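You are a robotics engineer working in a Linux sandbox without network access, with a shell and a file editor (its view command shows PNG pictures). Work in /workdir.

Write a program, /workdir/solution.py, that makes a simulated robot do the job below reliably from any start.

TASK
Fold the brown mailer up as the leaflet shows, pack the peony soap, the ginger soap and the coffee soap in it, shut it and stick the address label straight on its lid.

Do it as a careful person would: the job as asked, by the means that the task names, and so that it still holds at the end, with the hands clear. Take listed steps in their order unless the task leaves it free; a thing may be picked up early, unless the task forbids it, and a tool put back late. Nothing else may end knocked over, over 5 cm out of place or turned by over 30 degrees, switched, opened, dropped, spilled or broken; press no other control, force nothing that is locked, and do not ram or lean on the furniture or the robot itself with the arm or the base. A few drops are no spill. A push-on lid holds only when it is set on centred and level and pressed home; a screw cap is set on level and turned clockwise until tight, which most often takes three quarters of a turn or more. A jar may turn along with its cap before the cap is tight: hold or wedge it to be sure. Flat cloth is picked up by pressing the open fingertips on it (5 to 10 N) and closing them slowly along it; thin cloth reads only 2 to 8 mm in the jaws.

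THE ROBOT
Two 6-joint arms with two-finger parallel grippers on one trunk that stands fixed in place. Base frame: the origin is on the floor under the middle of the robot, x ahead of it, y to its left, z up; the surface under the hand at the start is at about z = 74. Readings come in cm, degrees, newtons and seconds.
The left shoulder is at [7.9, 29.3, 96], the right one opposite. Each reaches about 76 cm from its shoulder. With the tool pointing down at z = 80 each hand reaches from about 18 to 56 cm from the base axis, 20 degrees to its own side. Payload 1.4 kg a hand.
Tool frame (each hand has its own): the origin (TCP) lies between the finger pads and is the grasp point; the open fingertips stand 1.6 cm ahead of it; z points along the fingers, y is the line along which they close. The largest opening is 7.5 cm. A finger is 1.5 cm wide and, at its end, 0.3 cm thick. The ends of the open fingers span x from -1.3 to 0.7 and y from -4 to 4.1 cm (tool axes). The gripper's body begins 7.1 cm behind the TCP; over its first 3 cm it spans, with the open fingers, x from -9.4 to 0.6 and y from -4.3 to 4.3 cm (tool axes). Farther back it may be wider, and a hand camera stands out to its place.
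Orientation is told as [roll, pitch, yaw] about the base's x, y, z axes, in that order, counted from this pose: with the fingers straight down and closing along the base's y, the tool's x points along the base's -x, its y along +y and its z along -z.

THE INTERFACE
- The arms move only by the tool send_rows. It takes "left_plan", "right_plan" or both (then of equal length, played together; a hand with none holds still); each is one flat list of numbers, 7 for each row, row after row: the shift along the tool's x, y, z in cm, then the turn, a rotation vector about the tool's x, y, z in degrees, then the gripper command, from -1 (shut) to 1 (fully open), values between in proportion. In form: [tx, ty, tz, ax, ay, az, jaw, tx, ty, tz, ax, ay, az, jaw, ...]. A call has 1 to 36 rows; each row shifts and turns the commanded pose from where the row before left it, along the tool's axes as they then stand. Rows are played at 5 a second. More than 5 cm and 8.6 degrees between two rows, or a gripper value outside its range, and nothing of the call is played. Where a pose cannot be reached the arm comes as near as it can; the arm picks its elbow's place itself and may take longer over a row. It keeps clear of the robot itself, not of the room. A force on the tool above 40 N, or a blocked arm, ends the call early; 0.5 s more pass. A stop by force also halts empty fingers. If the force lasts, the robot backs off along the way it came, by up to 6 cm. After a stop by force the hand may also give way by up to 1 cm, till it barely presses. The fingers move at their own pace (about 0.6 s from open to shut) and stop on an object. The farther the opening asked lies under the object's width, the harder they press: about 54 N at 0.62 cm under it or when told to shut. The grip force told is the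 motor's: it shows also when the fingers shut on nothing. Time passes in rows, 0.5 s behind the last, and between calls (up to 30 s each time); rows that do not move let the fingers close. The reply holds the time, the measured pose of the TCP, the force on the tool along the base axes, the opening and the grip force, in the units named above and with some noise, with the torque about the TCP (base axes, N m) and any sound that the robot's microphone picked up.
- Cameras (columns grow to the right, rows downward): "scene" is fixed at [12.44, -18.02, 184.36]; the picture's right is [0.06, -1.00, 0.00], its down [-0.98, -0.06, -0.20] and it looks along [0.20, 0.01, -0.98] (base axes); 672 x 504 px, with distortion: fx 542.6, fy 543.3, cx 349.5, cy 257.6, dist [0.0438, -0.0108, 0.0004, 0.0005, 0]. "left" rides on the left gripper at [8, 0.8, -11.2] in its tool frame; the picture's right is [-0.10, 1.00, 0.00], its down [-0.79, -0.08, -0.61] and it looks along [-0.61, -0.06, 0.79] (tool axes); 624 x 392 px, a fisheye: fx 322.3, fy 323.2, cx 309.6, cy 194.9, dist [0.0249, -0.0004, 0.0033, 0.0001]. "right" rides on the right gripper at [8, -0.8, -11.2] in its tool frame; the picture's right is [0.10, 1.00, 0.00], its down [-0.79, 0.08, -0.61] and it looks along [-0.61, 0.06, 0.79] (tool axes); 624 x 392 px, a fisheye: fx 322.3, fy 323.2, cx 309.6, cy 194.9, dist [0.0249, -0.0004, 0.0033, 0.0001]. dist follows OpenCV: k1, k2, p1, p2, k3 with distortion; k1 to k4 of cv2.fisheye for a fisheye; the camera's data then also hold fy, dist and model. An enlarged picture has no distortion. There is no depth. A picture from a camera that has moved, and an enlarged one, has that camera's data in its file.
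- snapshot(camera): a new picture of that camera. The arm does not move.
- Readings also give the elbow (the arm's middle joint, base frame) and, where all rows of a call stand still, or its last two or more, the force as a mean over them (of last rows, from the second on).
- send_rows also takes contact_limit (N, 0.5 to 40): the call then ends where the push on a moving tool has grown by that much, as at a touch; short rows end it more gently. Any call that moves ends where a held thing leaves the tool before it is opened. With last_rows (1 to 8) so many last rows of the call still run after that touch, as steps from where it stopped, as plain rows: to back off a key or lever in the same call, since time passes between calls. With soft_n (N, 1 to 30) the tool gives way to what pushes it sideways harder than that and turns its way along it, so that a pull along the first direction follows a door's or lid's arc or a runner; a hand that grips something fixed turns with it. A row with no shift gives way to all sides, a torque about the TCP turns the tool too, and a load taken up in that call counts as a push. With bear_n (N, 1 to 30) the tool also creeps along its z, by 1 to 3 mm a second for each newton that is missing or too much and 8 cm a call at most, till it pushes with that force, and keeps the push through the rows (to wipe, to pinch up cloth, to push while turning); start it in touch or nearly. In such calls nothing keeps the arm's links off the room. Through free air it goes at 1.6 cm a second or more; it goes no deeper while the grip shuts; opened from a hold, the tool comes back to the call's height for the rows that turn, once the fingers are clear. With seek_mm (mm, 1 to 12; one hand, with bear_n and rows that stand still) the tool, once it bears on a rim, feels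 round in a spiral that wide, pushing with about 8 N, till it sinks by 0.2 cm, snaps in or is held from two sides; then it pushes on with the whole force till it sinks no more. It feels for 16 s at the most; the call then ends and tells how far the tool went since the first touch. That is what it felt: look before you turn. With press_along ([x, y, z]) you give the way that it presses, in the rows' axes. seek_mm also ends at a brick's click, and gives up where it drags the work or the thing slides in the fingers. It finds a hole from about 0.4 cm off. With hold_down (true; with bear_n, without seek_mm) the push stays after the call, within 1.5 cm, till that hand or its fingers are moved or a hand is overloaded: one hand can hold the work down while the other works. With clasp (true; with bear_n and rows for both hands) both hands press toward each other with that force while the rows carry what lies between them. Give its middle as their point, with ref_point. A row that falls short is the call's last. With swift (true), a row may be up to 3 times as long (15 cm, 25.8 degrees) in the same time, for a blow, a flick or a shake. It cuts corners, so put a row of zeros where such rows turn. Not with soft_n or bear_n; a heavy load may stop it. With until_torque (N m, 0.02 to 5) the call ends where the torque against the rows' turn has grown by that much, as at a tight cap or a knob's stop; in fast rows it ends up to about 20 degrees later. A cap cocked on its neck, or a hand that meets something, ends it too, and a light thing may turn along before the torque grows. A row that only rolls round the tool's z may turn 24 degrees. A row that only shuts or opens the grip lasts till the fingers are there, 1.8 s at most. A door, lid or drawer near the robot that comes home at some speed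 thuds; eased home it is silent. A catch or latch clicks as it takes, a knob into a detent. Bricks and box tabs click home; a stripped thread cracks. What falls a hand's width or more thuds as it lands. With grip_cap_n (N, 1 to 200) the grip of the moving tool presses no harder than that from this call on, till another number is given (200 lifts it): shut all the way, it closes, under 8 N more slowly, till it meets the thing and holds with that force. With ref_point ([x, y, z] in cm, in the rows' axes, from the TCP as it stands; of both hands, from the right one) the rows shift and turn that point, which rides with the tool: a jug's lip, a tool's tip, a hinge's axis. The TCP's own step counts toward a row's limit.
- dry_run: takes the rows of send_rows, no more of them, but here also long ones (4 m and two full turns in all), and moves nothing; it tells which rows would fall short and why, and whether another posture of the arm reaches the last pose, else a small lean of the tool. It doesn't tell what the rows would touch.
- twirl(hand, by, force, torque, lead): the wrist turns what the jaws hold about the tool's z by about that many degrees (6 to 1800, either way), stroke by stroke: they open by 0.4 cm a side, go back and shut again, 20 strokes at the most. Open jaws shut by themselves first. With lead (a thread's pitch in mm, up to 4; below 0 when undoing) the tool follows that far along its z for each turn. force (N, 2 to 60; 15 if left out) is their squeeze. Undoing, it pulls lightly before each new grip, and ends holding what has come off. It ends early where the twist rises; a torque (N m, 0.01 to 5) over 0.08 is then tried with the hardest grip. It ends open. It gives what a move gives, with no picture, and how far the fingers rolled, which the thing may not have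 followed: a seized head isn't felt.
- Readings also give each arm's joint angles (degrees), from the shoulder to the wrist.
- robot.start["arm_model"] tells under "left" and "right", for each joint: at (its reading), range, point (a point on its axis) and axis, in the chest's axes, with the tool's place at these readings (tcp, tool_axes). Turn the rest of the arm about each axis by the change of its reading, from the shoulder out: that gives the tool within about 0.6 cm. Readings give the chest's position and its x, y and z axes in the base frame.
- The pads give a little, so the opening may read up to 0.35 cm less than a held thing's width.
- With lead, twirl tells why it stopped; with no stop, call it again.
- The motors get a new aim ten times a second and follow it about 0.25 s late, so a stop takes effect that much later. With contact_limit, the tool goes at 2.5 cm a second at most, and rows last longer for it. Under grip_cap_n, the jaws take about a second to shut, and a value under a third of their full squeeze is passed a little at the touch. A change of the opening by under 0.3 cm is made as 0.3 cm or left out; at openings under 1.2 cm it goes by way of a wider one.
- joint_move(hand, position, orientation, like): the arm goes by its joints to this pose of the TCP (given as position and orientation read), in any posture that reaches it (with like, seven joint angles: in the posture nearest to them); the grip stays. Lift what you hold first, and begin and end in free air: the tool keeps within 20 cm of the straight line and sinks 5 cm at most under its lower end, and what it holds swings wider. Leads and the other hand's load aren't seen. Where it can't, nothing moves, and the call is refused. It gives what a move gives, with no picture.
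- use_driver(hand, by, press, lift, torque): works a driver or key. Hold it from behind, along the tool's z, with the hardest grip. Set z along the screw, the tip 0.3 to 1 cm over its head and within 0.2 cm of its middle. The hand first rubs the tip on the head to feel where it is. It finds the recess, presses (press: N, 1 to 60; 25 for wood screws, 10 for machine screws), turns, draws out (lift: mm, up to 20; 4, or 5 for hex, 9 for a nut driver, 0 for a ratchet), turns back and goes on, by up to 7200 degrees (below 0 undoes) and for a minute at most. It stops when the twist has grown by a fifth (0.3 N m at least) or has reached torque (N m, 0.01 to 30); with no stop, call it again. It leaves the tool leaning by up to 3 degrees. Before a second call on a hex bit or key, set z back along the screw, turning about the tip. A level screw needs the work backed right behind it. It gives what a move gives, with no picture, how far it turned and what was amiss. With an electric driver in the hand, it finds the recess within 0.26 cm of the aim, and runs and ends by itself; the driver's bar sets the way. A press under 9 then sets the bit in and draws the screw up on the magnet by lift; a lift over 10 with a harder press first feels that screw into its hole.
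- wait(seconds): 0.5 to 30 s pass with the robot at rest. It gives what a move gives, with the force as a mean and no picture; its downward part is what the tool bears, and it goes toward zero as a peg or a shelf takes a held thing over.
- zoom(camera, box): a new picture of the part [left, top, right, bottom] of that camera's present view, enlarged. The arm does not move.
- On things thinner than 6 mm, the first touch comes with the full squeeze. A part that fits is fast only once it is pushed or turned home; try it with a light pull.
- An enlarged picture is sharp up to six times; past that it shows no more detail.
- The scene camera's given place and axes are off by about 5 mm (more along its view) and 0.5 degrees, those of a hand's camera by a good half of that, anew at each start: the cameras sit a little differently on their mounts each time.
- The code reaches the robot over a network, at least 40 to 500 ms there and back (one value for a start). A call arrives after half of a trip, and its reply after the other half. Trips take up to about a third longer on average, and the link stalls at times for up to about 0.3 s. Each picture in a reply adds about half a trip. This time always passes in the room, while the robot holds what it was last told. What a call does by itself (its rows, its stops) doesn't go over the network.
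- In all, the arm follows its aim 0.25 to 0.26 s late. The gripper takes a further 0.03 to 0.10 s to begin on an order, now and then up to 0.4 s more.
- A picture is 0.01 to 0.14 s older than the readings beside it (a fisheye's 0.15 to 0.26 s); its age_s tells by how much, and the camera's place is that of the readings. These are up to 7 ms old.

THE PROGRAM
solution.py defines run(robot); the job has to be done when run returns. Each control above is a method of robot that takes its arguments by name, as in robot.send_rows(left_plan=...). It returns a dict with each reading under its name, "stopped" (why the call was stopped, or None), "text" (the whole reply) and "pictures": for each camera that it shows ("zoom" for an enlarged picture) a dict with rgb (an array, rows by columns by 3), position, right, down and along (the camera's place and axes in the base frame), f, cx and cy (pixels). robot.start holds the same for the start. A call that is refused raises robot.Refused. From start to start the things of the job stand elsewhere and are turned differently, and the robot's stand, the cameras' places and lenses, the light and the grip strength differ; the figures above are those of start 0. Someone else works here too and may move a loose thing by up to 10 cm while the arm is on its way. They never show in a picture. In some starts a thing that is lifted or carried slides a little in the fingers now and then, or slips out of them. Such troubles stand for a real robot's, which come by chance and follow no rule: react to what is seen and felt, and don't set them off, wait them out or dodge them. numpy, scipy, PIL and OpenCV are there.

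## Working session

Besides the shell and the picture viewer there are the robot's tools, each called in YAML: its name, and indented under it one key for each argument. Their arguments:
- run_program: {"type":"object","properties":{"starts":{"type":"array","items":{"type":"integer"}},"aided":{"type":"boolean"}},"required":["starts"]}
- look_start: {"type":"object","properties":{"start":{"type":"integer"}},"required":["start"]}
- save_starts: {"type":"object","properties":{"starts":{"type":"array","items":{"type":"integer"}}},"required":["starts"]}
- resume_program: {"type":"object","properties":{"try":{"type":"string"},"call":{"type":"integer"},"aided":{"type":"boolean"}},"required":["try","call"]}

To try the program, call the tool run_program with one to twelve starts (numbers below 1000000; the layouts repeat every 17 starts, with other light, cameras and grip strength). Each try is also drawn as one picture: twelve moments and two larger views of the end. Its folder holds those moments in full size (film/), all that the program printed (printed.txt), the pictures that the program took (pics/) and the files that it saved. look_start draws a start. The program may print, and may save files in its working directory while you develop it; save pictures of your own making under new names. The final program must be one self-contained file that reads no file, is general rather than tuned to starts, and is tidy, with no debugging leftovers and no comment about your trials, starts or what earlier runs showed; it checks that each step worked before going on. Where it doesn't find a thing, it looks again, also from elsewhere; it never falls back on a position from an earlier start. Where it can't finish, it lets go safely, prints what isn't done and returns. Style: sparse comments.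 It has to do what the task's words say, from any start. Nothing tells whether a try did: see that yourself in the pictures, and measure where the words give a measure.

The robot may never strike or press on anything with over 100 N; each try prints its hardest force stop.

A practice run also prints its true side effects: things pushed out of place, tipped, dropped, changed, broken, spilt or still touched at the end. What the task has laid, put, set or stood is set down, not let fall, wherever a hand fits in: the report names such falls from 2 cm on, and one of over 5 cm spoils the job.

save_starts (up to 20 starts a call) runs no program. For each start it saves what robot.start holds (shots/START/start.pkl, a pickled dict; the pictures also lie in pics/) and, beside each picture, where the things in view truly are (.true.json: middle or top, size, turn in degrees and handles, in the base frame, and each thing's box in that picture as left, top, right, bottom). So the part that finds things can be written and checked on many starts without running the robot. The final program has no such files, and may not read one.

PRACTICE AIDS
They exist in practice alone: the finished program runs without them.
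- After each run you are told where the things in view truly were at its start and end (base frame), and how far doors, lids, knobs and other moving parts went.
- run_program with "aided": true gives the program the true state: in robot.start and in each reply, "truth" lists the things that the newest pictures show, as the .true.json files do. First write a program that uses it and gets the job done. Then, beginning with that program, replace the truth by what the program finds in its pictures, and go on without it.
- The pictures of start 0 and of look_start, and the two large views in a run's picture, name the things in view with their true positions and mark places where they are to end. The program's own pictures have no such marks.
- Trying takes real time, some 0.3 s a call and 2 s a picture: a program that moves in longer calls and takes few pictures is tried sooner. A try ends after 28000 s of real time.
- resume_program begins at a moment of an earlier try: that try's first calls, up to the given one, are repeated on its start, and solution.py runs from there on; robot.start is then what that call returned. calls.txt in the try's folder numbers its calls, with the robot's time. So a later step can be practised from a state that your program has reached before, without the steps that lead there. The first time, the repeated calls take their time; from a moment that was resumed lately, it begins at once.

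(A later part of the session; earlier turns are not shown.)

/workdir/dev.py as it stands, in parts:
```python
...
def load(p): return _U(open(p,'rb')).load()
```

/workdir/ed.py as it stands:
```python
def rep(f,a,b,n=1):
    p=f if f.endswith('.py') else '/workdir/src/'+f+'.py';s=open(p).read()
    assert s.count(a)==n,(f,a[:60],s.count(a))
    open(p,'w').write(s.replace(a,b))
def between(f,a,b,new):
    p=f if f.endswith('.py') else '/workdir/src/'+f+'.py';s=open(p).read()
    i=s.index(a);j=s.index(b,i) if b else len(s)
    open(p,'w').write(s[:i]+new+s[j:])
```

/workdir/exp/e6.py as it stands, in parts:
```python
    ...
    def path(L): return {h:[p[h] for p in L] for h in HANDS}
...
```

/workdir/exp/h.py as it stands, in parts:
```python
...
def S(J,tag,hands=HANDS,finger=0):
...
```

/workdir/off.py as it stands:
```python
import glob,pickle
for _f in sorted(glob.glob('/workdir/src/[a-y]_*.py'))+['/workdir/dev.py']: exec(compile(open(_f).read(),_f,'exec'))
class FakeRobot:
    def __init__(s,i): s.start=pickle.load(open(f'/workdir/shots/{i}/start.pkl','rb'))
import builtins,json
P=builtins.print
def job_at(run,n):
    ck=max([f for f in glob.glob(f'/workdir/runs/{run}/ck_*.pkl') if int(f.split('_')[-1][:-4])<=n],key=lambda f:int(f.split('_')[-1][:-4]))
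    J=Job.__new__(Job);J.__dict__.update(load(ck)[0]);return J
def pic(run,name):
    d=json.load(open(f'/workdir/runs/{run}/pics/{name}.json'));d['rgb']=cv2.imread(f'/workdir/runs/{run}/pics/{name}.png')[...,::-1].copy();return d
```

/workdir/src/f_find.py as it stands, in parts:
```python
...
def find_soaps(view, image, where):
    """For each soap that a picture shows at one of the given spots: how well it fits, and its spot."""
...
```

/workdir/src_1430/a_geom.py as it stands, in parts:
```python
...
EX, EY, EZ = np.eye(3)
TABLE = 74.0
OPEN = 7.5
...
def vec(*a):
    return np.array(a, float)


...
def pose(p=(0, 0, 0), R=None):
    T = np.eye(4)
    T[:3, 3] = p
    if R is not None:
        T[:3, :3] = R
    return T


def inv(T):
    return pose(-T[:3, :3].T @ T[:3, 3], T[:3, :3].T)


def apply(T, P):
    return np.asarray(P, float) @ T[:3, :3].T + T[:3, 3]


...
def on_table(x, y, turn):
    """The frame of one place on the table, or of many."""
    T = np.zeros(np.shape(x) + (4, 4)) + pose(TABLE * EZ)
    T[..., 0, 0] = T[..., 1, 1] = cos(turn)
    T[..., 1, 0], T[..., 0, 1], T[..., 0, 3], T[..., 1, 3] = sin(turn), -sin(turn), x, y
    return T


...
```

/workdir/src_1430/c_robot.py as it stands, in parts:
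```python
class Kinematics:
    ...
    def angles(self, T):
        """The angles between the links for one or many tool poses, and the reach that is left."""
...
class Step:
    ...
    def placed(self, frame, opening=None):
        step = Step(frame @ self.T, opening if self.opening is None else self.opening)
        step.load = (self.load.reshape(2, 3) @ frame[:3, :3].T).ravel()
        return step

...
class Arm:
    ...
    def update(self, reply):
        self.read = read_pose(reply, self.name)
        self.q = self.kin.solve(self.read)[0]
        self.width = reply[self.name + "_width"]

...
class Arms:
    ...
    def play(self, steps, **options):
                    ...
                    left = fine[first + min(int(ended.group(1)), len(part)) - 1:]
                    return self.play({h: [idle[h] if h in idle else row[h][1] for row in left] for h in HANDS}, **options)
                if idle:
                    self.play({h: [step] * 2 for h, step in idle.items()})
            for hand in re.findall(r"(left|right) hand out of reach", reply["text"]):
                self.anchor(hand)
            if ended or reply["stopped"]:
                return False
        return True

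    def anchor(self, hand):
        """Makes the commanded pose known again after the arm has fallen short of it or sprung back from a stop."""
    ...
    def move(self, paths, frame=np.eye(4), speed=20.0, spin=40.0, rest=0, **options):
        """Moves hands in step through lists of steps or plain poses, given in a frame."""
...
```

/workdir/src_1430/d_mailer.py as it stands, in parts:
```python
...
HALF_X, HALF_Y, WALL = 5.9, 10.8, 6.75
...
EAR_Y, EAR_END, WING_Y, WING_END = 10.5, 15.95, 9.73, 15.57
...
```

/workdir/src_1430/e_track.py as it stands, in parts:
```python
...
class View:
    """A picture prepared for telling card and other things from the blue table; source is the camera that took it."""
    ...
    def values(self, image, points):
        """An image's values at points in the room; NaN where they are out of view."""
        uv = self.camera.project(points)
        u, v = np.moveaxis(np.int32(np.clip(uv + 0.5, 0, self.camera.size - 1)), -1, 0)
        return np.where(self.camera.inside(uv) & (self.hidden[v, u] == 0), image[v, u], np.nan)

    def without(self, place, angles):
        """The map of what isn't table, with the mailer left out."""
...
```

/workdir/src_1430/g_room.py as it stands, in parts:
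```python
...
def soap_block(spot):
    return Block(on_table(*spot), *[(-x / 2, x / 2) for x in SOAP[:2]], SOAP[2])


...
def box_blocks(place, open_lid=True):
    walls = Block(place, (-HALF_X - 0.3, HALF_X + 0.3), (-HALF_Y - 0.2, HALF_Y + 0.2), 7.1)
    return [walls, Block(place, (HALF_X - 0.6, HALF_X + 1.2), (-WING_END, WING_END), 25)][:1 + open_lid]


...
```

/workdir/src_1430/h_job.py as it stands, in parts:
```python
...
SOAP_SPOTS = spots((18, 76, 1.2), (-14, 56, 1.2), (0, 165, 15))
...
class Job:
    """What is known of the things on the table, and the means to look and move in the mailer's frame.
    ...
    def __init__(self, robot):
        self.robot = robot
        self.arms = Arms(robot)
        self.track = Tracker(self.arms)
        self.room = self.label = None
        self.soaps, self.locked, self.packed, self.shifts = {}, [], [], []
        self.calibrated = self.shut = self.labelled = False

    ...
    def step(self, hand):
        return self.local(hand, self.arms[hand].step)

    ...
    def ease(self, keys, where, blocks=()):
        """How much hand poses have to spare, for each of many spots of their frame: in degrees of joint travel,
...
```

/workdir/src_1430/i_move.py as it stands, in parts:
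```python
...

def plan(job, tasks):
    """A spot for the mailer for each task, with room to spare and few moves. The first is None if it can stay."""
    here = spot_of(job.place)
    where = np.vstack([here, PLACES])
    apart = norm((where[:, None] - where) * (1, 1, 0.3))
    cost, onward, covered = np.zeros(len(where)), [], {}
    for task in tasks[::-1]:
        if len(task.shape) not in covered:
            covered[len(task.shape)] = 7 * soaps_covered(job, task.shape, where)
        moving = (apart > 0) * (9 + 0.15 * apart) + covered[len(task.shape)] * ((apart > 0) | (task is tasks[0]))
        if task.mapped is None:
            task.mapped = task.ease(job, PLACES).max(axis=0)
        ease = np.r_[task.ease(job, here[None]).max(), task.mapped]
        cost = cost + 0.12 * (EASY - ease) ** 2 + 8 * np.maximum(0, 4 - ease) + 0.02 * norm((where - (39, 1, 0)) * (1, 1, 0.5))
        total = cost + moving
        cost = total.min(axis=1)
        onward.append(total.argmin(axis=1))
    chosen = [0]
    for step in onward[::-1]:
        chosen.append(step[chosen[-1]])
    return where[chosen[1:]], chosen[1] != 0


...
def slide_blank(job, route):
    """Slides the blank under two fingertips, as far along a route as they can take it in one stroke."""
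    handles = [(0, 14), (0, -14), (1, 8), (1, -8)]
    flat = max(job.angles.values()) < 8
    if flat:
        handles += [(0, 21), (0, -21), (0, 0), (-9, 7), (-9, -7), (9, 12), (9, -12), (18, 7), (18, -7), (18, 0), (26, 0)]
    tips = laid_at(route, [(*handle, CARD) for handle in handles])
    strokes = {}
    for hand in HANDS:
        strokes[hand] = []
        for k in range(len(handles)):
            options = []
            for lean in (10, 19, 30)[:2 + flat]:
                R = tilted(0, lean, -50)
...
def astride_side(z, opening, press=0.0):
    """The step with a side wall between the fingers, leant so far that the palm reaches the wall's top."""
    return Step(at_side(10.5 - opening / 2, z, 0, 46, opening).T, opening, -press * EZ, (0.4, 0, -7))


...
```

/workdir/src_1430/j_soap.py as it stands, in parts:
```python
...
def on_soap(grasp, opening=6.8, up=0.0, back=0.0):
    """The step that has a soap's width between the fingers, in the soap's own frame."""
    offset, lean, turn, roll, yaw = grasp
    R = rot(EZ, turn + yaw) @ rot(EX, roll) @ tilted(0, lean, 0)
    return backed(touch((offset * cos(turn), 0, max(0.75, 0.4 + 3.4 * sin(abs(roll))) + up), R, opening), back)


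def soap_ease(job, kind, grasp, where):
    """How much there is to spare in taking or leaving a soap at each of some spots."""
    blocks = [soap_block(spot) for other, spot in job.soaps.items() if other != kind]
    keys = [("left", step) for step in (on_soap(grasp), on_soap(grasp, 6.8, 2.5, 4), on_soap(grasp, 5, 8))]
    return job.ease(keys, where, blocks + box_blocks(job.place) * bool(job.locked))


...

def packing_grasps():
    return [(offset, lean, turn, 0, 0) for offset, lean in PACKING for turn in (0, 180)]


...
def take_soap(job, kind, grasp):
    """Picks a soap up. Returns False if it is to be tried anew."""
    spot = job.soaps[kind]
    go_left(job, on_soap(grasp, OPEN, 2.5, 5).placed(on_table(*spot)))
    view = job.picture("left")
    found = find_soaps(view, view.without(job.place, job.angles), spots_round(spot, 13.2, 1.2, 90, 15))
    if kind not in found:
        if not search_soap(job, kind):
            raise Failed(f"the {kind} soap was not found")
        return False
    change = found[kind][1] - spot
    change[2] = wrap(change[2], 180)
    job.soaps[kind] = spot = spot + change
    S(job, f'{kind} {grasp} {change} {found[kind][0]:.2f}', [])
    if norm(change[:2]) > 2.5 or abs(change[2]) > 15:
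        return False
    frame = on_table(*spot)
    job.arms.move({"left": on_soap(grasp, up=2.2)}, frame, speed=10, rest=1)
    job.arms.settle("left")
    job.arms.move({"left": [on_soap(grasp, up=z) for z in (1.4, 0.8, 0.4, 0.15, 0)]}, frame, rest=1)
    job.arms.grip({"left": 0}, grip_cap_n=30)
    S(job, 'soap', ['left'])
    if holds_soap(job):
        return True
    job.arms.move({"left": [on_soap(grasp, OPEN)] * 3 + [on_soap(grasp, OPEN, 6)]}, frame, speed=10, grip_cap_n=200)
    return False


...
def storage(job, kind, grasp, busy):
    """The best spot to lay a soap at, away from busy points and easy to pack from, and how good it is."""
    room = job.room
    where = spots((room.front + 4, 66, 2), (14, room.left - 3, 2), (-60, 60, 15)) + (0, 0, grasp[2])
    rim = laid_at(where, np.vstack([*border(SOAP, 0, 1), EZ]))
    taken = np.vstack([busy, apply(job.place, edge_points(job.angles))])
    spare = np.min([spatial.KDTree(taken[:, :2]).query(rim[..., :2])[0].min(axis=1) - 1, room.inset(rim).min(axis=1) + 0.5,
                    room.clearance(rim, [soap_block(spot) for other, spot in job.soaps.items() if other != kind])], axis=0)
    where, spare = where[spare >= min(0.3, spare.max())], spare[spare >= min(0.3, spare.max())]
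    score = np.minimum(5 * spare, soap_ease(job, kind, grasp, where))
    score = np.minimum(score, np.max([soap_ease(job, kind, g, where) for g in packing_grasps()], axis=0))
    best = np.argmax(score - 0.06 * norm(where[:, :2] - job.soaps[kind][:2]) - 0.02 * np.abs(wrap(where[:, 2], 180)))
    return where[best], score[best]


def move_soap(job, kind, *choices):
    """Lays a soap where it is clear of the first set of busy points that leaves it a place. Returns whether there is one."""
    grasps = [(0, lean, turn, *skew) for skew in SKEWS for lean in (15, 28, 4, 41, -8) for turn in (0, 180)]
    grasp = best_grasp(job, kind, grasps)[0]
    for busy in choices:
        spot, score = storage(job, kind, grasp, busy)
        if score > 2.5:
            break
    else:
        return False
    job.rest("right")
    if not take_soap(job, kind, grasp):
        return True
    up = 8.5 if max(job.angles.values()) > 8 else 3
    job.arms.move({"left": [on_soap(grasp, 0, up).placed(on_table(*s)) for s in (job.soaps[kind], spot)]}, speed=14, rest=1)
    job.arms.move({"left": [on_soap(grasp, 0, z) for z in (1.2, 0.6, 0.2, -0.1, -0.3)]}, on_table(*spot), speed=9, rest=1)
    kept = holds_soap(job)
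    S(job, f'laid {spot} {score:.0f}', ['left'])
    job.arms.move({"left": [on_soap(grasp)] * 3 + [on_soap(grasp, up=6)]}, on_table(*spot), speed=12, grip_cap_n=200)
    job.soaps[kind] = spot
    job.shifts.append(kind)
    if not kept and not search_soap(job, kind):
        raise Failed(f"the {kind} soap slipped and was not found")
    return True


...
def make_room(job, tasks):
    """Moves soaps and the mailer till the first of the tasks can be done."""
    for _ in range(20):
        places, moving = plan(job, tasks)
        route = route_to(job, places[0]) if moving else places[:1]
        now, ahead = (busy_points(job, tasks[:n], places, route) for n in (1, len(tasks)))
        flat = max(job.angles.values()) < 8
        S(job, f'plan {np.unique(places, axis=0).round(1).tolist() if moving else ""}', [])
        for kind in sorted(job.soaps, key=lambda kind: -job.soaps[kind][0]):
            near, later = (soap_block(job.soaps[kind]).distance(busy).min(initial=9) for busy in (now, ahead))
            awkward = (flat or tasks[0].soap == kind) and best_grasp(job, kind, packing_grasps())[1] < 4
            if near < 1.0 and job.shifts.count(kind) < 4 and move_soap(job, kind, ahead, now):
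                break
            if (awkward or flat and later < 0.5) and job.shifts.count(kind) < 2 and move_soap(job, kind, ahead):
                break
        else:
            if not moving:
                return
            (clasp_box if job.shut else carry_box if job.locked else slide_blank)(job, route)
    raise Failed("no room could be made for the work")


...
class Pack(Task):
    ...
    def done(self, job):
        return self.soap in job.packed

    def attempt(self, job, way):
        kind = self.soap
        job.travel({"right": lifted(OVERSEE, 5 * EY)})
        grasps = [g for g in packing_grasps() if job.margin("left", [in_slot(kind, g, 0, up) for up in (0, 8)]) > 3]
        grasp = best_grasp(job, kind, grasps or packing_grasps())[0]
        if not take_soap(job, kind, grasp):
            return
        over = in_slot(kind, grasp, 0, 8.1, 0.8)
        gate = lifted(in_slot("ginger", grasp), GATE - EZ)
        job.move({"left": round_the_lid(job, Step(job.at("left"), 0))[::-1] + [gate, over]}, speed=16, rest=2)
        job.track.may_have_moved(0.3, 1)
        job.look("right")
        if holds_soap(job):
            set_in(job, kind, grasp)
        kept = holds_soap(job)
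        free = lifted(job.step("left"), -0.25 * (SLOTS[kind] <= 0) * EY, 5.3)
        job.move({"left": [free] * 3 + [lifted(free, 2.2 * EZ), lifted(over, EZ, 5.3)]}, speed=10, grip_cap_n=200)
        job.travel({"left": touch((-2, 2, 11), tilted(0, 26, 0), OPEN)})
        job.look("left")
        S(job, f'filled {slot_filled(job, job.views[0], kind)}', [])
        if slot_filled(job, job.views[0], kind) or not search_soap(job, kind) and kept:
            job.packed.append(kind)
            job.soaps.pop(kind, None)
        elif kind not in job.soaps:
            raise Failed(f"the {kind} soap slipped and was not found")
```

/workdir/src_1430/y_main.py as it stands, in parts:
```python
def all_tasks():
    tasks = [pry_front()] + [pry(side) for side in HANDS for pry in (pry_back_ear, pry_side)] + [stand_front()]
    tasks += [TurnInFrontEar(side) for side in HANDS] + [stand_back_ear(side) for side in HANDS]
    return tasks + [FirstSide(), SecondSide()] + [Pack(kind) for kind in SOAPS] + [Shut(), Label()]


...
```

```bash
cd /workdir && cat src/k_fold.py
```

```text
CREASE_LENGTH = {"front": 21, "back": 21, "lid": 19.5, "tuck": 18.4, "side": 11.6, "wing": 10.5, "ear": 6.25}


def set_by(angle):
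    """The angle to which a crease springs back after being bent so far."""
    return max(0.0, 0.6 * (angle - 15))


def resistance(kind, angle, rest):
    """The torque (N cm) that holds a crease at an angle, given the angle at which it rests."""
    peak = max(angle, max(rest, 0) / 0.6 + 15)
    share = max(0.0, angle - set_by(peak)) / (peak - set_by(peak))
    return CREASE_LENGTH[kind] * np.interp(peak, (30, 55), (3.2, 1.7)) * share


def pushing(frame, edge, outward, R, finger, depth, force=0.0, away=None, opening=5.0):
    """The step in which a finger lies against the outer face of a panel, depth inside a point of its edge.

    While the panel is still low the finger also bears on that edge, to carry it by friction.
    """
    edge = apply(frame, (*edge, CARD / 2))
    along, push = frame[:3, :3] @ vec(*outward, 0), frame[:3, 2]
    slant = min(0, wrap(atan2(R[:, 2] @ push, -R[:, 2] @ along) - 60) + 60)
    down, side = push * sin(slant) - along * cos(slant), push * cos(slant) + along * sin(slant)
    away = max(-1.0, slant / 35) if away is None else away
    tip = edge + min(depth, (edge[2] - 0.6) / max(0.1, -down[2]) if slant else depth) * down - (0.25 + away) * side
    return touch(tip, R, opening, finger, force * push - along * (force > 0) * np.interp(slant, (-35, -10), (2.5 + 0.5 * force, 0)))


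def land(job, steps):
    """Brings hands down gently until they press as their steps say."""
    job.move({h: [lifted(s, 1.5 * EZ), lifted(s, 0.8 * EZ)] for h, s in steps.items()}, speed=8, rest=1)
    job.arms.settle(*steps)
    job.move({h: [lifted(s, z * EZ) for z in (0.4, 0.1, -0.2)] + [lifted(s, 0).toward(s, x) for x in (0.3, 0.6, 1)]
              for h, s in steps.items()})


def stand_back(job):
    job.travel(both(PARK))


class Pry(Task):
    """Clamps a flap between a fingertip in its crease and one beyond its edge and rolls it up, till it stays up enough.

    A way is the hand, a point of the crease, the direction of the flap and the hand's posture.
    """

    tries = 7

    def __init__(self, name, kind, length, angle, enough, ways):
        self.name, self.kind, self.length, self.angle, self.enough, self.ways = name, kind, length, angle, enough, ways
        self.trouble = f"the {name} flap would not lift"
        self.clamp = max(13, 1.9 * resistance(kind, 15, 0) / length)

    def rolled(self, way, angle, opening, press=0.0, offset=(0, 0)):
        _, hinge, outward, R = way
        outward = vec(*outward, 0)
        tip = vec(*hinge, CARD) + offset[0] * outward + offset[1] * EZ
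        return touch(tip, rot(np.cross(outward, EZ), angle - 2) @ R, opening, -np.sign(R[:, 1] @ outward), -press * EZ)

    def down(self, way):
        return self.rolled(way, -0.3, min(OPEN, self.length + 1.2), offset=(-0.35, 0))

    def keys(self, way):
        return [(way[0], step) for step in (self.down(way), lifted(self.down(way), 7 * EZ), self.rolled(way, self.angle, self.length))]

    def done(self, job):
        return job.angles[self.name] > self.enough

    def attempt(self, job, way):
        hand, rest, down = way[0], job.angles[self.name], self.down(way)
        press = 18 + 2 * (self.tries % 3)

        def clamped(angle):
            step = self.rolled(way, angle, self.length - 0.3, np.interp(angle, (15, 35), (press, 0.9 * self.clamp)))
            step.opening -= 0.3 + min(angle / 10, 1)
            return step

        job.rest(OTHER[hand])
        job.travel({hand: lifted(down, (2.5 + self.length * sin(rest)) * EZ)})
        if not job.look(hand) or norm(job.step(hand).T[:2, 3] - down.T[:2, 3]) > 2:
            return
        turns = [a for a in (0, 0, 1, 2, 4, 7, *sweep(10, self.angle, 5)) if a < 25 or job.margin(hand, clamped(a)) > 2]
        land(job, {hand: Step(down.T, down.opening, (0, 0, -12))})
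        job.move({hand: Step(down.T, self.length - 0.4, (0, 0, -12))}, rest=5, grip_cap_n=20)
        S(job, 'clamp', [hand])
        job.move({hand: [clamped(a) for a in turns]}, grip_cap_n=self.clamp)
        S(job, 'rolled', [hand])
        if self.kind == "front" and rest < 8:
            loose = [self.rolled(way, a, OPEN, 0.9 * self.clamp) for a in (turns[-1], turns[-1], 3)]
            job.move({hand: loose + [clamped(a) for a in (3, 3, 3, *turns[4:])]})
        job.move({hand: [self.rolled(way, turns[-1], OPEN, offset=(0, 0.3)), self.rolled(way, 27, OPEN, offset=(0, 2)),
                         lifted(down, 7 * EZ, OPEN)]}, rest=2, grip_cap_n=200)
        job.track.may_have_moved(0.4, 1.5)
        job.measure(hand, self.name, np.arange(0, 46, 3))


def pry_front():
    ways = [(hand, (-HALF_X, y), (-1, 0), tilted(-90, lean, -90)) for hand in HANDS for y in (6, -3.5) for lean in (12, 20, 27)]
    return Pry("front", "front", WALL, 48, 17, ways)


def sideways(side, x, y, leans):
    return [(hand, (x, sign * y), (0, sign), tilted(0, lean, 0)) for hand, sign in ((side, 1), (OTHER[side], -1)) for lean in leans]


def pry_side(side):
    return Pry(side + " inner", "side", INNER_END - INNER_Y, 60, 18, sideways(side, 0, INNER_Y, (10, 18, 26)))


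def pry_back_ear(side):
    return Pry(side + " back ear", "ear", EAR_END - EAR_Y, 55, 14, sideways(side, 8.6, EAR_Y, (15, 22, 28)))


class PushOver(Task):
    """Folds a raised flap right over with one finger, so that it springs back to upright, while the other hand holds the base.

    A way is the hand, its posture and the other hand's step.
    """

    def __init__(self, name, kind, edge, outward, angle, depth, enough, ways):
        self.name, self.kind, self.edge, self.outward, self.angle, self.depth = name, kind, edge, outward, angle, depth
        self.enough, self.ways, self.trouble = enough, ways, f"the {name} would not stand up"

    def step(self, way, angle, force=0.0, away=None):
        hand, R, _ = way
        name = own(hand, self.name)
        return pushing(fold({name: angle})[name], self.edge, self.outward, R, np.sign(R[:, 1] @ vec(*self.outward, 0)),
                       self.depth, force, away)

    def keys(self, way):
        steps = [lifted(self.step(way, 20), 6 * EZ)] + [self.step(way, a) for a in (20, 90, self.angle)]
        return [(way[0], step) for step in steps] + [(OTHER[way[0]], lifted(way[2], z * EZ)) for z in (0, 8)]

    def done(self, job):
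        return job.angles[self.name] > self.enough

    def attempt(self, job, way):
        hand, _, hold = way
        rest, end = job.angles[self.name], self.angle
        lever = np.subtract(self.edge, PANELS[own(hand, self.name)][1]) @ self.outward - self.depth

        def bracing(push):
            brace = hold.placed(np.eye(4))
            brace.load[:2] -= 0.8 * push.load[:2] * (1, -1)
            return brace

        stand_back(job)
        job.travel({OTHER[hand]: lifted(hold, 3 * EZ)})
        if not job.look(*HANDS):
            return
        land(job, {OTHER[hand]: hold})
        start = self.step(way, rest, away=0.8)
        job.travel({hand: lifted(start, 4 * EZ)})
        job.move({hand: lifted(start, 0.2 * EZ)}, speed=8, rest=1)
        job.arms.settle(hand)
        arc = [self.step(way, a, 0.1 + resistance(self.kind, a, rest) / np.interp(a, (65, 120), (lever + self.depth, lever)))
               for a in (rest, rest, *sweep(rest, max(rest, 60), 5), *sweep(max(rest, 60) + 10, end))]
        job.move({hand: arc, OTHER[hand]: [bracing(step) for step in arc]}, speed=8, rest=1)
        S(job, 'over', [hand])
        job.move({hand: [self.step(way, end + 4, x * resistance(self.kind, end, rest) / lever) for x in (1.8, 2.6, 3.3)]}, rest=1)
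        back = [self.step(way, a, resistance(self.kind, a, set_by(end)) / lever, 0.0) for a in sweep(end, set_by(end), 15)]
        clear = self.step(way, set_by(end) - 8, away=1.0)
        job.move({hand: back + [clear, lifted(clear, 5 * EZ)]}, speed=12)
        stand_back(job)
        job.track.may_have_moved(0.5, 2)
        ears = [h + " front ear" for h in HANDS if self.name == "front"]
        job.look(*HANDS, shapes=[{self.name: a, **dict.fromkeys(ears, np.interp(a, (65, 90), (0, -45)))} for a in np.arange(0, 100, 4)])


def on_base(x, lean, opening):
    return touch((x, 5.5, CARD), tilted(0, lean, 0), opening, force=(0, 0, -22))


def stand_front():
    ways = [(hand, rot(EY, -lean) @ tilted(-90, 27, -90), on_base(3.8, holder, OPEN))
            for holder in (5, 14) for hand in HANDS for lean in (23, 30)]
    return PushOver("front", "front", (-HALF_X - WALL, 6.5), (-1, 0), 170, 1.8, 72, ways)


def stand_back_ear(side):
    ways = [(side, rot(EY, -lean) @ tilted(0, 30, -50), on_base(1, holder, 5)) for lean in (0, 8, 15) for holder in (5, 14)]
    return PushOver(side + " back ear", "ear", (8.7, EAR_END), (0, 1), 168, 1.6, 78, ways)


def on_front(angle, y, height, force=(0, 0, 0), opening=0.0, lean=20):
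    """The step that has the front wall between the fingertips, at a height along the wall."""
    wall = fold({"front": angle})["front"]
    return touch(apply(wall, (-HALF_X - height, y, CARD / 2)), rot(EY, angle - 90) @ tilted(-90, lean, -90), opening, force=force)


def behind_front_ear(angle, force=0.0, away=0.0):
    ear = fold({"front": 88, "left front ear": angle})["left front ear"]
    behind = np.interp(angle, (-45, 0, 40, 90), (3.0, 2.4, 1.7, 0.45)) + away
    return touch(apply(ear, (-HALF_X - 3.8, EAR_Y + 3.4, CARD / 2 - behind)), tilted(0, 12, -90), 0, force=force * ear[:3, 2])


class TurnInFrontEar(Task):
    """Swings an ear of the standing front wall inward, while the other hand holds that wall."""

    def __init__(self, side):
        self.hand, self.name, self.trouble = side, side + " front ear", f"the {side} front ear would not stay in"

    def keys(self, way):
        ear = [lifted(behind_front_ear(-45), 7 * EZ)] + [behind_front_ear(a) for a in (-45, 60, 172)]
        return [(self.hand, step) for step in ear] + [(OTHER[self.hand], on_front(88, 5.5, z)) for z in (4.3, 9)]

    def done(self, job):
        return job.angles[self.name] > 78

    def attempt(self, job, way):
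        hand, holder = self.hand, OTHER[self.hand]
        wall, rest = job.angles["front"], job.angles[self.name]
        stand_back(job)
        job.travel({holder: on_front(wall, 5.5, 9, opening=3)})
        job.move({holder: on_front(wall, 5.5, 4.3, opening=3)}, speed=10, rest=1)
        job.arms.grip({holder: 0})
        job.move({holder: on_front(88, 5.5, 4.3, (0, 0, -10))}, speed=5, rest=1)
        start = behind_front_ear(rest, away=1.0)
        job.travel({hand: lifted(start, 5 * EZ)})
        job.move({hand: start}, speed=10, rest=1)
        job.move({hand: [behind_front_ear(a, resistance("ear", a, rest) / 3.0) for a in sweep(rest, 172)]}, speed=8, rest=1)
        S(job, 'over')
        back = [behind_front_ear(a, resistance("ear", a, 93) / 3.4) for a in sweep(170, 93, 15)]
        clear = behind_front_ear(85, away=0.8)
        job.move({hand: back + [clear, lifted(clear, 5 * EZ)]}, speed=12)
        job.move({holder: [on_front(wall, 5.5, 4.3), on_front(wall, 5.5, 4.3, opening=3), on_front(wall, 5.5, 9, opening=3)]}, speed=12)
        stand_back(job)
        job.track.may_have_moved(0.5, 2)
        job.look(*HANDS, shapes=[{self.name: a} for a in np.arange(-52, 100, 6)])


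def on_back_ear(stage, angle, opening=0.0, press=0.0):
    """The step that has a standing back ear between the fingers: taken at one angle of the back wall, turned to another."""
    _, start, _, lean = stage
    along, out = (np.interp(start, (0, 29, 58), values) for values in ((2.8, 2.6, 3.7), (2.7, 2.4, 3.0)))
    tip = apply(fold({"back": start, "left back ear": 90})["left back ear"], (HALF_X + along, EAR_Y + out, CARD / 2))
    hinge = vec(HALF_X, EAR_Y, CARD / 2)
    T = turn_about(hinge, -EY, angle - start) @ touch(tip, tilted(0, max(lean, start - 55), 0)).T
    torque = resistance("back", angle, 0) if press else 0
    return Step(T, opening, -press * EZ, apply(inv(T), hinge), -torque * EY)


def stages_of(way, rest):
    """Hand, first and last angle and lean for each stage of raising the back wall."""
    hands, shares, leans = zip(*way)
    angles = rest + (87 - rest) * vec(0, *shares)
    return list(zip(hands, angles, angles[1:], leans))


def raise_back(job, stages, held):
    """Lifts the back wall by its ears, hand over hand. The last hand goes on holding it, and with it the blank."""
    job.travel({stage[0]: lifted(on_back_ear(stage, stage[1], 3.5), 5 * EZ) for stage in stages[:2 - held]})
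    for stage in stages:
        hand, start, end, _ = stage
        job.move({hand: [lifted(on_back_ear(stage, start, 3.5), 5 * EZ), on_back_ear(stage, start, 3.5)]}, speed=12, rest=1)
        job.arms.settle(hand)
        job.arms.grip({hand: 0})
        if held:
            holder = job.step(OTHER[hand])
            free, shares = Step(holder.T, 3.5), (0.3, 0.6, 0.9, 1)
            job.move({hand: [on_back_ear(stage, start).toward(on_back_ear(stage, start, press=14), x) for x in shares],
                      OTHER[hand]: [holder.toward(Step(holder.T, 0), x) for x in shares] + [free] * 3 + [backed(free, 5)]}, speed=12)
        job.move({hand: [on_back_ear(stage, a, press=15) for a in (start, *sweep(start, end, 6))]}, rest=1)
        S(job, 'raised', [hand])
        held = True
    job.travel({"left": lifted(OVERSEE, vec(2, 2, -1), 0)})
    job.track.may_have_moved(0.8, 1.5)
    job.track.expect({"back": 87}, 5)
    return job.measure("left", "back", np.arange(30, 94, 4))


def roll_side(job, hand):
    """Carries a side wall up, rolls its inner wall over the ears and presses on the top till the tabs click."""
    low = min(2.0, 0.3 + 3.3 * sin(job.angles[hand + " inner"]))
    start = at_side(25.1, low, 45, 12, 0)
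    job.travel({hand: lifted(start, 0.7 * EY + 5 * EZ)})
    job.move({hand: [lifted(start, 0.7 * EY + 2 * EZ), start]}, speed=8, rest=1)
    job.arms.settle(hand)
    job.move({hand: [at_side(23.2, low, 45, 12, 0), at_side(19.9, 1.7, 45, 12, 0)]}, speed=6, rest=1)
    arc = []
    for a in sweep(14, 104, 6):
        reach = np.interp(a, (14, 50, 104), (9.2, 8.9, 8.3))
        lean, opening = np.interp(a, (14, 85), (12, 38)), np.interp(a, (35, 75), (0, 4.5))
        arc.append(at_side(HALF_Y + reach * cos(a), 0.14 + reach * sin(a), 45, lean, opening,
                           resistance("side", a - 8, 0) / 10 * vec(-sin(a), cos(a))))
    job.move({hand: arc}, speed=8, rest=1)
    S(job, 'arc', [hand], -1)
    job.move({hand: [at_side(6.9, 8.0, 35, 39, 4.9, (-2, -3)), at_side(6.2, 6.1, 15, 41, 5.0, (-2, -4)),
                     at_side(6.7, 4.3, 5, 44, 4.4, (-2, -3))]}, speed=5, rest=1)
    S(job, 'roll', [hand], -1)
    job.arms.sounds = ""
    job.move({hand: [at_side(8.0, 3.2, 0, 46, 3.0, (-2, -3)), astride_side(2.6, 1.5, 1), astride_side(2.0, 1.3, 5)]}, speed=5)
    S(job, 'roll', [hand], -1)


def feel_side(job, hand):
    """Pinches a side wall and sets the estimate of the box by the hand, which has yielded to it."""
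    job.move({hand: [astride_side(1.7, 0, 5)] * 4})
    S(job, 'felt', [hand], -1)
    grasp = lifted(astride_side(1.7, 0), 0.15 * EY).mirrored(SIDE[hand]).T
    job.track.place = on_table(*spot_of(job.arms[hand].at @ inv(grasp)))


def lock_side(job, hand):
    """Sets the inner wall's tabs over their slots, without pinching, and presses on the top till they click."""
    for opening, press in ((1.0, 29), (1.05, 30), (0.97, 31), (1.0, 32), (1.09, 32)):
        job.move({hand: [astride_side(1.7, 1.4, 8)] * 2 + [astride_side(1.7, opening, x) for x in (8, 8, 8, 14, 20, 25, press)]}, rest=2)
        S(job, 'press', [hand], -1)
        tab(job, hand)
        job.move({hand: [astride_side(1.7, 1.35, x) for x in (press, press, press, 20, 8)]})
        S(job, 'release', [hand], -1)
        tab(job, hand)
        if job.arms.sounds.count("click") >= 2:
            job.locked.append(hand)
            job.track.expect({name: 90 for name in BOX if name.startswith(hand)}, 0.3)
            job.track.expect({"front": 89.5, "back": 89.5}, 1)
            break
    job.move({hand: astride_side(1.7, 1.35, 3)}, rest=1)


def side_keys(hand):
    return [(hand, step) for step in (at_side(25.8, 8, 45, 12, 0), at_side(25.8, 2, 45, 12, 0), at_side(25.1, 1.2, 45, 12, 0),
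                                      at_side(8.8, 8.2, 45, 38, 4.5), at_side(6.2, 6.1, 15, 41, 5), astride_side(1.7, 1.3),
                                      astride_side(9.5, 3.5), lifted(astride_side(7, 1.3), -6 * EX))]


def close_side(job, hand):
    """Rolls and locks a side while the other hand holds the box; where the tabs don't take, it begins again."""
    for _ in range(3):
        roll_side(job, hand)
        feel_side(job, hand)
        lock_side(job, hand)
        let_go(job, [hand])
        if hand in job.locked:
            return
        job.travel({hand: lifted(OVERSEE, vec(2, 4, 1), 0)})
        job.track.may_have_moved(0.5, 2)
        job.look(hand, shapes=[{hand + " outer": outer, hand + " top": top, hand + " inner": inner}
                               for outer in (0, 20, 35, 50, 65) for top in (0, 20, 40) for inner in (25, 65)])


class FirstSide(Task):
    """Raises the back wall and locks the left side over the ears."""

    trouble = "the left side did not lock"
    ways = [[("right", 1 / 3, lean), ("left", 2 / 3, 3), ("right", 1, 3)] for lean in (3, 9)]
    ways += [[("left", 0.55, first), ("right", 1, second)] for first in (-12, -5) for second in (0, 6)]

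    def keys(self, way):
        return side_keys("left") + [(stage[0], step) for stage in stages_of(way, 0) for step in (
            lifted(on_back_ear(stage, stage[1], 3.5), 5 * EZ), on_back_ear(stage, stage[1]), on_back_ear(stage, stage[2]))]

    def done(self, job):
        return "left" in job.locked

    def attempt(self, job, way):
        stand_back(job)
        angle = raise_back(job, stages_of(way, job.angles["back"]), False)
        for _ in range(2):
            if angle < 80:
                angle = raise_back(job, stages_of([("left", 0.5, 3), ("right", 1, 3)], angle), True)
        if angle >= 80:
            close_side(job, "left")
        let_go(job, ["right"], by=vec(-4, 0, 7))
        if not self.done(job):
            raise Failed(self.trouble)
        oversee(job)


class SecondSide(Task):
    """Locks the right side, while the left hand holds the box by its finished wall."""

    trouble, tries = "the right side did not lock", 2
    shape = {name: angle for name, angle in BOX.items() if name not in ("right outer", "right top", "right inner")}

    def keys(self, way):
        return side_keys("right") + [("left", astride_side(z, 3)) for z in (1.7, 9.5)]

    def done(self, job):
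        return "right" in job.locked

    def attempt(self, job, way):
        job.travel({"right": OVERSEE})
        if take_wall(job, "left"):
            job.move({"left": Step(job.at("left"), 0, -12 * EZ, (0.4, 0, -4))}, rest=2)
            job.track.may_have_moved(0.4, 1.5)
            job.look("right")
            close_side(job, "right")
        let_go(job, ["left"])
        oversee(job)
```

```bash
cd /workdir && cat > /tmp/e.py <<'E'
exec(open('/workdir/ed.py').read())
rep('k_fold','''    for opening, press in ((1.0, 29), (1.05, 30), (0.97, 31), (1.0, 32), (1.09, 32)):
        job.move({hand: [astride_side(1.7, 1.4, 8)] * 2 + [astride_side(1.7, opening, x) for x in (8, 8, 8, 14, 20, 25, press)]}, rest=2)
''','''    for opening, out, press in ((0.98, 0.08, 29), (0.98, 0.22, 30), (1.0, 0, 31), (0.97, 0.35, 32), (1.05, 0.15, 32)):
        steps = [astride_side(1.7, 1.4, 8)] * 2 + [astride_side(1.7, opening, x) for x in (8, 8, 8, 14, 20, 25, press)]
        job.move({hand: [step.placed(pose(out * EY)) for step in steps]}, rest=2)
''')
between('j_soap','def soap_ease(','def packing_grasps(','''def soap_ease(job, kind, grasp, where, box):
    """How much there is to spare in taking or leaving a soap at each of some spots, with the open box at a place or None."""
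    blocks = [soap_block(spot) for other, spot in job.soaps.items() if other != kind]
    keys = [("left", step) for step in (on_soap(grasp), on_soap(grasp, 6.8, 2.5, 4), on_soap(grasp, 5, 8))]
    return job.ease(keys, where, blocks + ([] if box is None else box_blocks(box)))


def standing_box(job):
    return job.place if job.locked else None


def best_grasp(job, kind, grasps, box):
    """The plainest of some grasps that goes well for a soap where it lies, and how well. Those that missed count less."""
    eases = [soap_ease(job, kind, grasp, job.soaps[kind][None], box)[0] - 0.3 * abs(grasp[3]) for grasp in grasps]
    best = np.argmax([ease - 3 * job.misses.count((kind, grasp)) for ease, grasp in zip(eases, grasps)])
    return grasps[best], eases[best]


''')
rep('j_soap','''    if kind not in found:
        if not''','''    if kind not in found:
        job.misses.append((kind, grasp))
        if not''')
rep('j_soap','''        return True
    job.arms.move({"left": [on_soap(grasp, OPEN)] * 3''','''        return True
    job.misses.append((kind, grasp))
    job.arms.move({"left": [on_soap(grasp, OPEN)] * 3''')
rep('j_soap','''    score = np.minimum(5 * spare, soap_ease(job, kind, grasp, where))
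    score = np.minimum(score, np.max([soap_ease(job, kind, g, where) for g in packing_grasps()], axis=0))''','''    score = np.minimum(5 * spare, soap_ease(job, kind, grasp, where, standing_box(job)))
    score = np.minimum(score, np.max([soap_ease(job, kind, g, where, job.packing) for g in packing_grasps()], axis=0))''')
rep('j_soap','''    grasp = best_grasp(job, kind, grasps)[0]
    for busy''','''    grasp, ease = best_grasp(job, kind, grasps, standing_box(job))
    if ease < (1 if job.locked else -8):
        return False
    for busy''')
rep('j_soap','''        flat = max(job.angles.values()) < 8
        S(''','''        flat = max(job.angles.values()) < 8
        job.packing = on_table(*next((spot for spot, task in zip(places, tasks) if task.soap), places[0]))
        S(''')
rep('j_soap','''            awkward = (flat or tasks[0].soap == kind) and best_grasp(job, kind, packing_grasps())[1] < 4
''','''            due = flat or tasks[0].soap == kind and not moving
            awkward = due and best_grasp(job, kind, packing_grasps(), job.packing)[1] < 4
''')
rep('j_soap','''grasps or packing_grasps())[0]''','''grasps or packing_grasps(), job.place)[0]''')
rep('h_job','''        self.room = self.label = None
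        self.soaps, self.locked, self.packed, self.shifts = {}, [], [], []''','''        self.room = self.label = self.packing = None
        self.soaps, self.locked, self.packed, self.shifts, self.misses = {}, [], [], [], []''')
rep('i_move','''def plan(job, tasks):''','''def behind_lid(soap, where):
    """Whether the upright lid would keep the hand from a soap, for each spot of the mailer."""
    X, Y = apply(np.linalg.inv(on_table(*where.T)), vec(*soap[:2], 0))[:, :2].T
    return (X > 0) & (X < HALF_X + 22) & (np.abs(Y) < WING_END + 5)


def plan(job, tasks):''')
rep('i_move','''        total = cost + moving
''','''        if job.locked and task.soap in job.soaps:
            cost = cost + 30 * behind_lid(job.soaps[task.soap], where)
        total = cost + moving
''')
E
python3 /tmp/e.py; cat src/a_geom.py; grep -n "WING_END" src/d_mailer.py | head -3
```

```text
import copy
import re

import cv2
import numpy as np
from scipy import ndimage, optimize, spatial
from scipy.spatial.transform import Rotation

HANDS = ("left", "right")
SIDE = {"left": 1.0, "right": -1.0}
OTHER = {"left": "right", "right": "left"}
TOOL_DOWN = np.diag([-1.0, 1.0, -1.0])
EX, EY, EZ = np.eye(3)
TABLE = 74.0
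OPEN = 7.5


class Failed(Exception):
    """The job can't be finished."""


class Lost(Exception):
    """The mailer is not in the pictures."""


def vec(*a):
    return np.array(a, float)


def norm(v):
    return np.linalg.norm(v, axis=-1)


def unit(v):
    v = np.asarray(v, float)
    return v / np.maximum(norm(v), 1e-12)[..., None]


def dot(a, b):
    return np.sum(a * b, axis=-1)


def sin(a):
    return np.sin(np.radians(a))


def cos(a):
    return np.cos(np.radians(a))


def atan2(y, x):
    return np.degrees(np.arctan2(y, x))


def wrap(a, period=360.0):
    return (a + period / 2) % period - period / 2


def from_rotvec(v):
    return cv2.Rodrigues(np.radians(np.asarray(v, float)))[0]


def rot(axis, angle):
    return from_rotvec(unit(axis) * angle)


def rotvec(R):
    return Rotation.from_matrix(R).as_rotvec(degrees=True)


def pose(p=(0, 0, 0), R=None):
    T = np.eye(4)
    T[:3, 3] = p
    if R is not None:
        T[:3, :3] = R
    return T


def inv(T):
    return pose(-T[:3, :3].T @ T[:3, 3], T[:3, :3].T)


def apply(T, P):
    return np.asarray(P, float) @ T[:3, :3].T + T[:3, 3]


def turn_about(point, axis, angle):
    R = rot(axis, angle)
    return pose(point - R @ np.asarray(point, float), R)


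def shifted(T, d):
    return pose(T[:3, 3] + d, T[:3, :3])


def nudged(T, twist):
    """T shifted and turned about its own origin, along the base axes."""
    return pose(T[:3, 3] + twist[:3], from_rotvec(twist[3:]) @ T[:3, :3])


def twist_between(A, B):
    return np.r_[B[:3, 3] - A[:3, 3], rotvec(B[:3, :3] @ A[:3, :3].T)]


def blend(A, B, s):
    return nudged(A, s * twist_between(A, B))


def gap(A, B):
    return norm(twist_between(A, B).reshape(2, 3))


def heading(T):
    return atan2(T[1, 0], T[0, 0])


def on_table(x, y, turn):
    """The frame of one place on the table, or of many."""
    T = np.zeros(np.shape(x) + (4, 4)) + pose(TABLE * EZ)
    T[..., 0, 0] = T[..., 1, 1] = cos(turn)
    T[..., 1, 0], T[..., 0, 1], T[..., 0, 3], T[..., 1, 3] = sin(turn), -sin(turn), x, y
    return T


def spot_of(T):
    return vec(T[0, 3], T[1, 3], heading(T))


def spots(*ranges):
    """All combinations of the values in some ranges, each given as (first, last, step)."""
    axes = [np.arange(first, last + 1e-6, step) for first, last, step in ranges]
    return np.stack(np.meshgrid(*axes, indexing="ij"), -1).reshape(-1, len(ranges))


def spots_round(spot, far, step, turn, turn_step):
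    return spot + spots((-far, far, step), (-far, far, step), (-turn, turn, turn_step))


def laid_at(where, points):
    """Points of a thing, for each of many spots (x, y, turn) that it may lie at."""
    T = on_table(*np.moveaxis(where, -1, 0))
    return np.asarray(points, float) @ np.swapaxes(T[..., :3, :3], -1, -2) + T[..., None, :3, 3]
8:EAR_Y, EAR_END, WING_Y, WING_END = 10.5, 15.95, 9.73, 15.57
27:            (17.8, WING_END), (21.4, WING_END), (23.45, WING_Y)]
```

```bash
cd /workdir && cat > /tmp/t.py <<'E'
exec(open('/workdir/off.py').read())
import time,os
seen={}
for f in sorted(glob.glob('/workdir/runs/0[78]*_start*/ck_[0-9]*.pkl')):
    n=int(f.split('_')[-1][:-4])
    if n<20: seen[f.split('_start')[1].split('/')[0]]=f.split('/')[3],n
for k,(run,c) in sorted(seen.items(),key=lambda x:int(x[0])):
    try: J=Job.__new__(Job);J.__dict__.update(load(f'/workdir/runs/{run}/ck_{c}.pkl')[0])
    except Exception as e: P(run,e);continue
    tr={t['name']:t for t in json.load(open(f'/workdir/shots/{k}/pics/000_scene.true.json'))['things']}
    for n in sorted(glob.glob(f'/workdir/runs/{run}/pics/*_left.png'))[1:4]:
        v=View('left',pic(run,os.path.basename(n)[:-4]),J.arms)
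        f=find_soaps(v,v.without(J.place,J.angles),SOAP_SPOTS)
        out=[]
        for kind,(fit,sp) in f.items():
            t=[t for nm,t in tr.items() if kind in nm]
            out.append(f'{kind} {fit:.2f} '+(str((sp[:2]-t[0]['centre'][:2]).round(1)) if t else str(sp)))
        P(run,os.path.basename(n)[:3],*out)
P(behind_lid(vec(56.5,18.5,0),np.array([[39,-2,0],[40,10,5],[39,-6,0.]])))
E
python3 /tmp/t.py 2>&1 | tail -60; cat exp/all.py; grep -n "def begin" -A25 exp/h.py
```

```text
087_start0 003 coffee 0.83 [-0.3  0. ] ginger 0.82 [-0.6  0.2]
087_start0 007 peony 0.94 [-0.4  0.1] ginger 0.89 [-0.4  0.4] coffee 0.84 [-0.3 -0.3]
087_start0 010 coffee 0.78 [-0.1 -0.3] ginger 0.48 [-0.2 -0.4]
087_start1 003 ginger 0.84 [-1.1 -0.6] coffee 0.51 [-0.1  0. ]
087_start1 007 coffee 0.83 [-0.7 -0.1] peony 0.94 [-0.7 -0.7] ginger 0.87 [-0.9 -0.4]
087_start1 010 coffee 0.82 [-0.6 -0.1]
088_start2 003 coffee 0.87 [ 0.6 -0.3]
088_start2 007
088_start2 011 coffee 0.91 [ 0.3 -0.6]
086_start3 003 ginger 0.82 [-1.1 -0.4]
086_start3 007
086_start3 010 ginger 0.85 [-1.1 -0.2]
087_start4 003 coffee 0.80 [ 0.2 -0. ] ginger 0.92 [-1.1 -0.9]
087_start4 007
087_start4 010 ginger 0.93 [-1.2 -0.9] coffee 0.84 [-0.7 -0.4]
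088_start5 003 coffee 0.83 [-0.3 -0.3]
088_start5 007
088_start5 010 coffee 0.88 [-0.5 -0.5]
087_start6 003 coffee 0.82 [ 0.  -0.1] ginger 0.93 [-0.6 -0.4] peony 0.50 [ 0.1 -0.1]
087_start6 007 peony 0.86 [-0.1  0.1] coffee 0.86 [-0.2 -0.3] ginger 0.70 [-0.1 -0.4]
087_start6 010 ginger 0.89 [-0.8 -0.1] coffee 0.87 [ 0.1 -0.4]
074_start10 003 coffee 0.84 [ 0.1 -0.1] ginger 0.84 [-1.1 -0.1]
074_start10 007 coffee 0.90 [ 0.2 -0.3] ginger 0.85 [-0.8  0. ] peony 0.89 [ 0.1 -0. ]
074_start10 010 coffee 0.87 [ 0.2 -0.4] ginger 0.89 [-0.8 -0.1]
088_start12 003 coffee 0.85 [-0.8 -0.3]
088_start12 007 peony 0.80 [-0.8 -0.2] ginger 0.88 [-0.5 -0.5] coffee 0.76 [-1.  -0.5]
088_start12 010 peony 0.67 [-0.7 -0.4] coffee 0.54 [-0.5 -0.6]
088_start14 003 coffee 0.90 [-0.2 -0. ] peony 0.82 [-0.7 -0. ] ginger 0.93 [-1.  -0.3]
088_start14 007
088_start14 010 ginger 0.91 [-1.4 -0.3] peony 0.86 [-0.9  0. ] coffee 0.92 [-0.8 -0.3]
Traceback (most recent call last):
  File "/tmp/t.py", line 19, in <module>
    P(behind_lid(vec(56.5,18.5,0),np.array([[39,-2,0],[40,10,5],[39,-6,0.]])))
      ~~~~~~~~~~^^^^^^^^^^^^^^^^^^^^^^^^^^^^^^^^^^^^^^^^^^^^^^^^^^^^^^^^^^^^^
  File "/workdir/src/i_move.py", line 35, in behind_lid
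    X, Y = apply(np.linalg.inv(on_table(*where.T)), vec(*soap[:2], 0))[:, :2].T
           ~~~~~^^^^^^^^^^^^^^^^^^^^^^^^^^^^^^^^^^^^^^^^^^^^^^^^^^^^^^
  File "/workdir/src/a_geom.py", line 84, in apply
    return np.asarray(P, float) @ T[:3, :3].T + T[:3, 3]
           ~~~~~~~~~~~~~~~~~~~~~~~~~~~~~~~~~~~^~~~~~~~~~
ValueError: operands could not be broadcast together with shapes (4,3) (3,4) 
import traceback
def run(robot):
    job,tasks,resumed=begin(robot)
    try:
        if not resumed:
            survey(job)
            print('found',spot_of(job.place),{k:v.round(1) for k,v in job.soaps.items()},spot_of(job.label),job.room.front,job.room.left)
            ckpt(job,tasks,'survey')
        work(job,tasks)
        job.rest(*HANDS)
        print('ALL DONE',show=True)
    except Exception:
        print(traceback.format_exc());print(traceback.format_exc().strip().split('\n')[-1],show=True)
    pickle.dump(LOG,open('log.pkl','wb'))
25:def begin(robot):
26-    import glob
27-    tasks=all_tasks()
28-    if robot.start['time']<1: return Job(Counted(robot)),tasks,False
29-    name=min(sorted(glob.glob('/workdir/runs/*/ck_*.npy'))[::-1],key=lambda f:norm(np.load(f)-key_of(robot.start)).round(1))
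30-    print('resumed from',name,norm(np.load(name)-key_of(robot.start)),show=True)
31-    J=Job.__new__(Job);d,tt=load(name[:-3]+'pkl');J.__dict__.update(d)
32-    J.robot=J.arms.robot=Counted(robot,J.ncalls)
33-    return J,tasks,name.split('runs/')[1][:-4]
34-def S(J,tag,hands=HANDS,finger=0):
35-    out=[tag]
36-    for h in hands:
37-        A=J.arms[h];s=SIDE[h];T=J.at(h);G=Step(inv(J.place)@A.goal).mirrored(s).T
38-        tip=vec(.3,finger*(A.width/2+.12),1.6);tg=vec(.3,finger*(A.step.opening/2+.12),1.6)
39-        out.append(f"{h[0]}{apply(T,tip).round(1)} e{(apply(T,tg)-apply(G,tg)).round(1)}{twist_between(G,T)[3:].round()} x{(J.place[:3,:3].T@A.exerted(tip*(1,s,1))*(1,s,1)).round()} w{A.width:.1f}"+(f" g{J.arms.reply[h+'_gripper_force']:.0f}" if J.arms.reply.get(h+'_gripper_force',0)>2 else ''))
40-    t=truth_of(tru(J)).get('brown mailer')
41-    if t:
42-        D=inv(J.place)@on_table(*t['centre'][:2],t['yaw']+90)
43-        out.append(f"M{D[:2,3].round(1)} {heading(D):.0f}"+(f" tilt{t['tilt']} z{t['centre'][2]}" if t['tilt'] or t['centre'][2]>74.25 else ''))
44-    print(re.sub(r'\s+',' ',' '.join(out)),fmt_angles({k:v for k,v in true_angles(tru(J)).items() if abs(v-SHOWN.get(k,0))>1.5}),notes_of(J.arms.reply),flush=True)
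45-    SHOWN.update({k:v for k,v in true_angles(tru(J)).items() if abs(v-SHOWN.get(k,0))>1.5})
46-SHOWN={}
47-_look=Job.look
48-RAW={}
49-_view=View.__init__
50-def grab(s,source,picture,arms): RAW[source]=picture;_view(s,source,picture,arms)
```

```bash
cd /workdir && cat > /tmp/e.py <<'E'
exec(open('/workdir/ed.py').read())
rep('i_move','''    X, Y = apply(np.linalg.inv(on_table(*where.T)), vec(*soap[:2], 0))[:, :2].T
''','''    X, Y = (np.linalg.inv(on_table(*where.T)) @ vec(*soap[:2], TABLE, 1))[:, :2].T
''')
E
python3 /tmp/e.py; cat > /tmp/t.py <<'E'
exec(open('/workdir/off.py').read())
P(behind_lid(vec(56.5,18.5,0),np.array([[39,-2,0],[40,10,5],[39,-6,0.]])))
class Stop(Exception): pass
def S(J,tag,*a): P(tag)
def take_soap(job,kind,grasp): P('take',kind,grasp);raise Stop
def carry_box(job,route): P('carry',route[-1]); job.track.place=on_table(*route[-1])
slide_blank=carry_box
_st=storage
def storage(*a):
    r=_st(*a);P('storage',a[1],r);return r
Job.rest=lambda *a:None
for run,n in (('088_start12',272),('088_start12',11),('088_start14',10)):
    J=job_at(run,n);J.misses=[];J.packing=None
    T=[t for t in all_tasks() if not t.done(J)]
    P(run,n,T[0].trouble,J.soaps)
    try: make_room(J,T)
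    except Stop: pass
E
ls runs/088_start12/*.pkl | head -30 | tr '\n' ' '; python3 /tmp/t.py
```

```text
runs/088_start12/ck_114.pkl runs/088_start12/ck_122.pkl runs/088_start12/ck_138.pkl runs/088_start12/ck_150.pkl runs/088_start12/ck_163.pkl runs/088_start12/ck_178.pkl runs/088_start12/ck_19.pkl runs/088_start12/ck_193.pkl runs/088_start12/ck_238.pkl runs/088_start12/ck_272.pkl runs/088_start12/ck_66.pkl runs/088_start12/ck_78.pkl runs/088_start12/ck_87.pkl runs/088_start12/ck_96.pkl runs/088_start12/log.pkl runs/088_start12/look_039.pkl runs/088_start12/look_045.pkl runs/088_start12/look_048.pkl runs/088_start12/look_054.pkl runs/088_start12/look_057.pkl runs/088_start12/look_060.pkl runs/088_start12/look_063.pkl runs/088_start12/look_066.pkl runs/088_start12/look_069.pkl runs/088_start12/look_078.pkl runs/088_start12/look_081.pkl runs/088_start12/look_087.pkl runs/088_start12/look_089.pkl runs/088_start12/look_096.pkl runs/088_start12/look_099.pkl [ True  True False]
088_start12 272 the peony soap is not packed {'peony': array([56.52, 18.48, 16.4 ]), 'ginger': array([ 29.5,  30. , -60. ]), 'coffee': array([47.5, 32. ,  0. ])}
plan [[39.0, -4.0, 0.0]]
carry [39. -4.  0.]
plan Traceback (most recent call last):
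  File "/tmp/t.py", line 13, in <module>
    J=job_at(run,n);J.misses=[];J.packing=None
  File "<string>", line 8, in job_at
ValueError: max() iterable argument is empty
```

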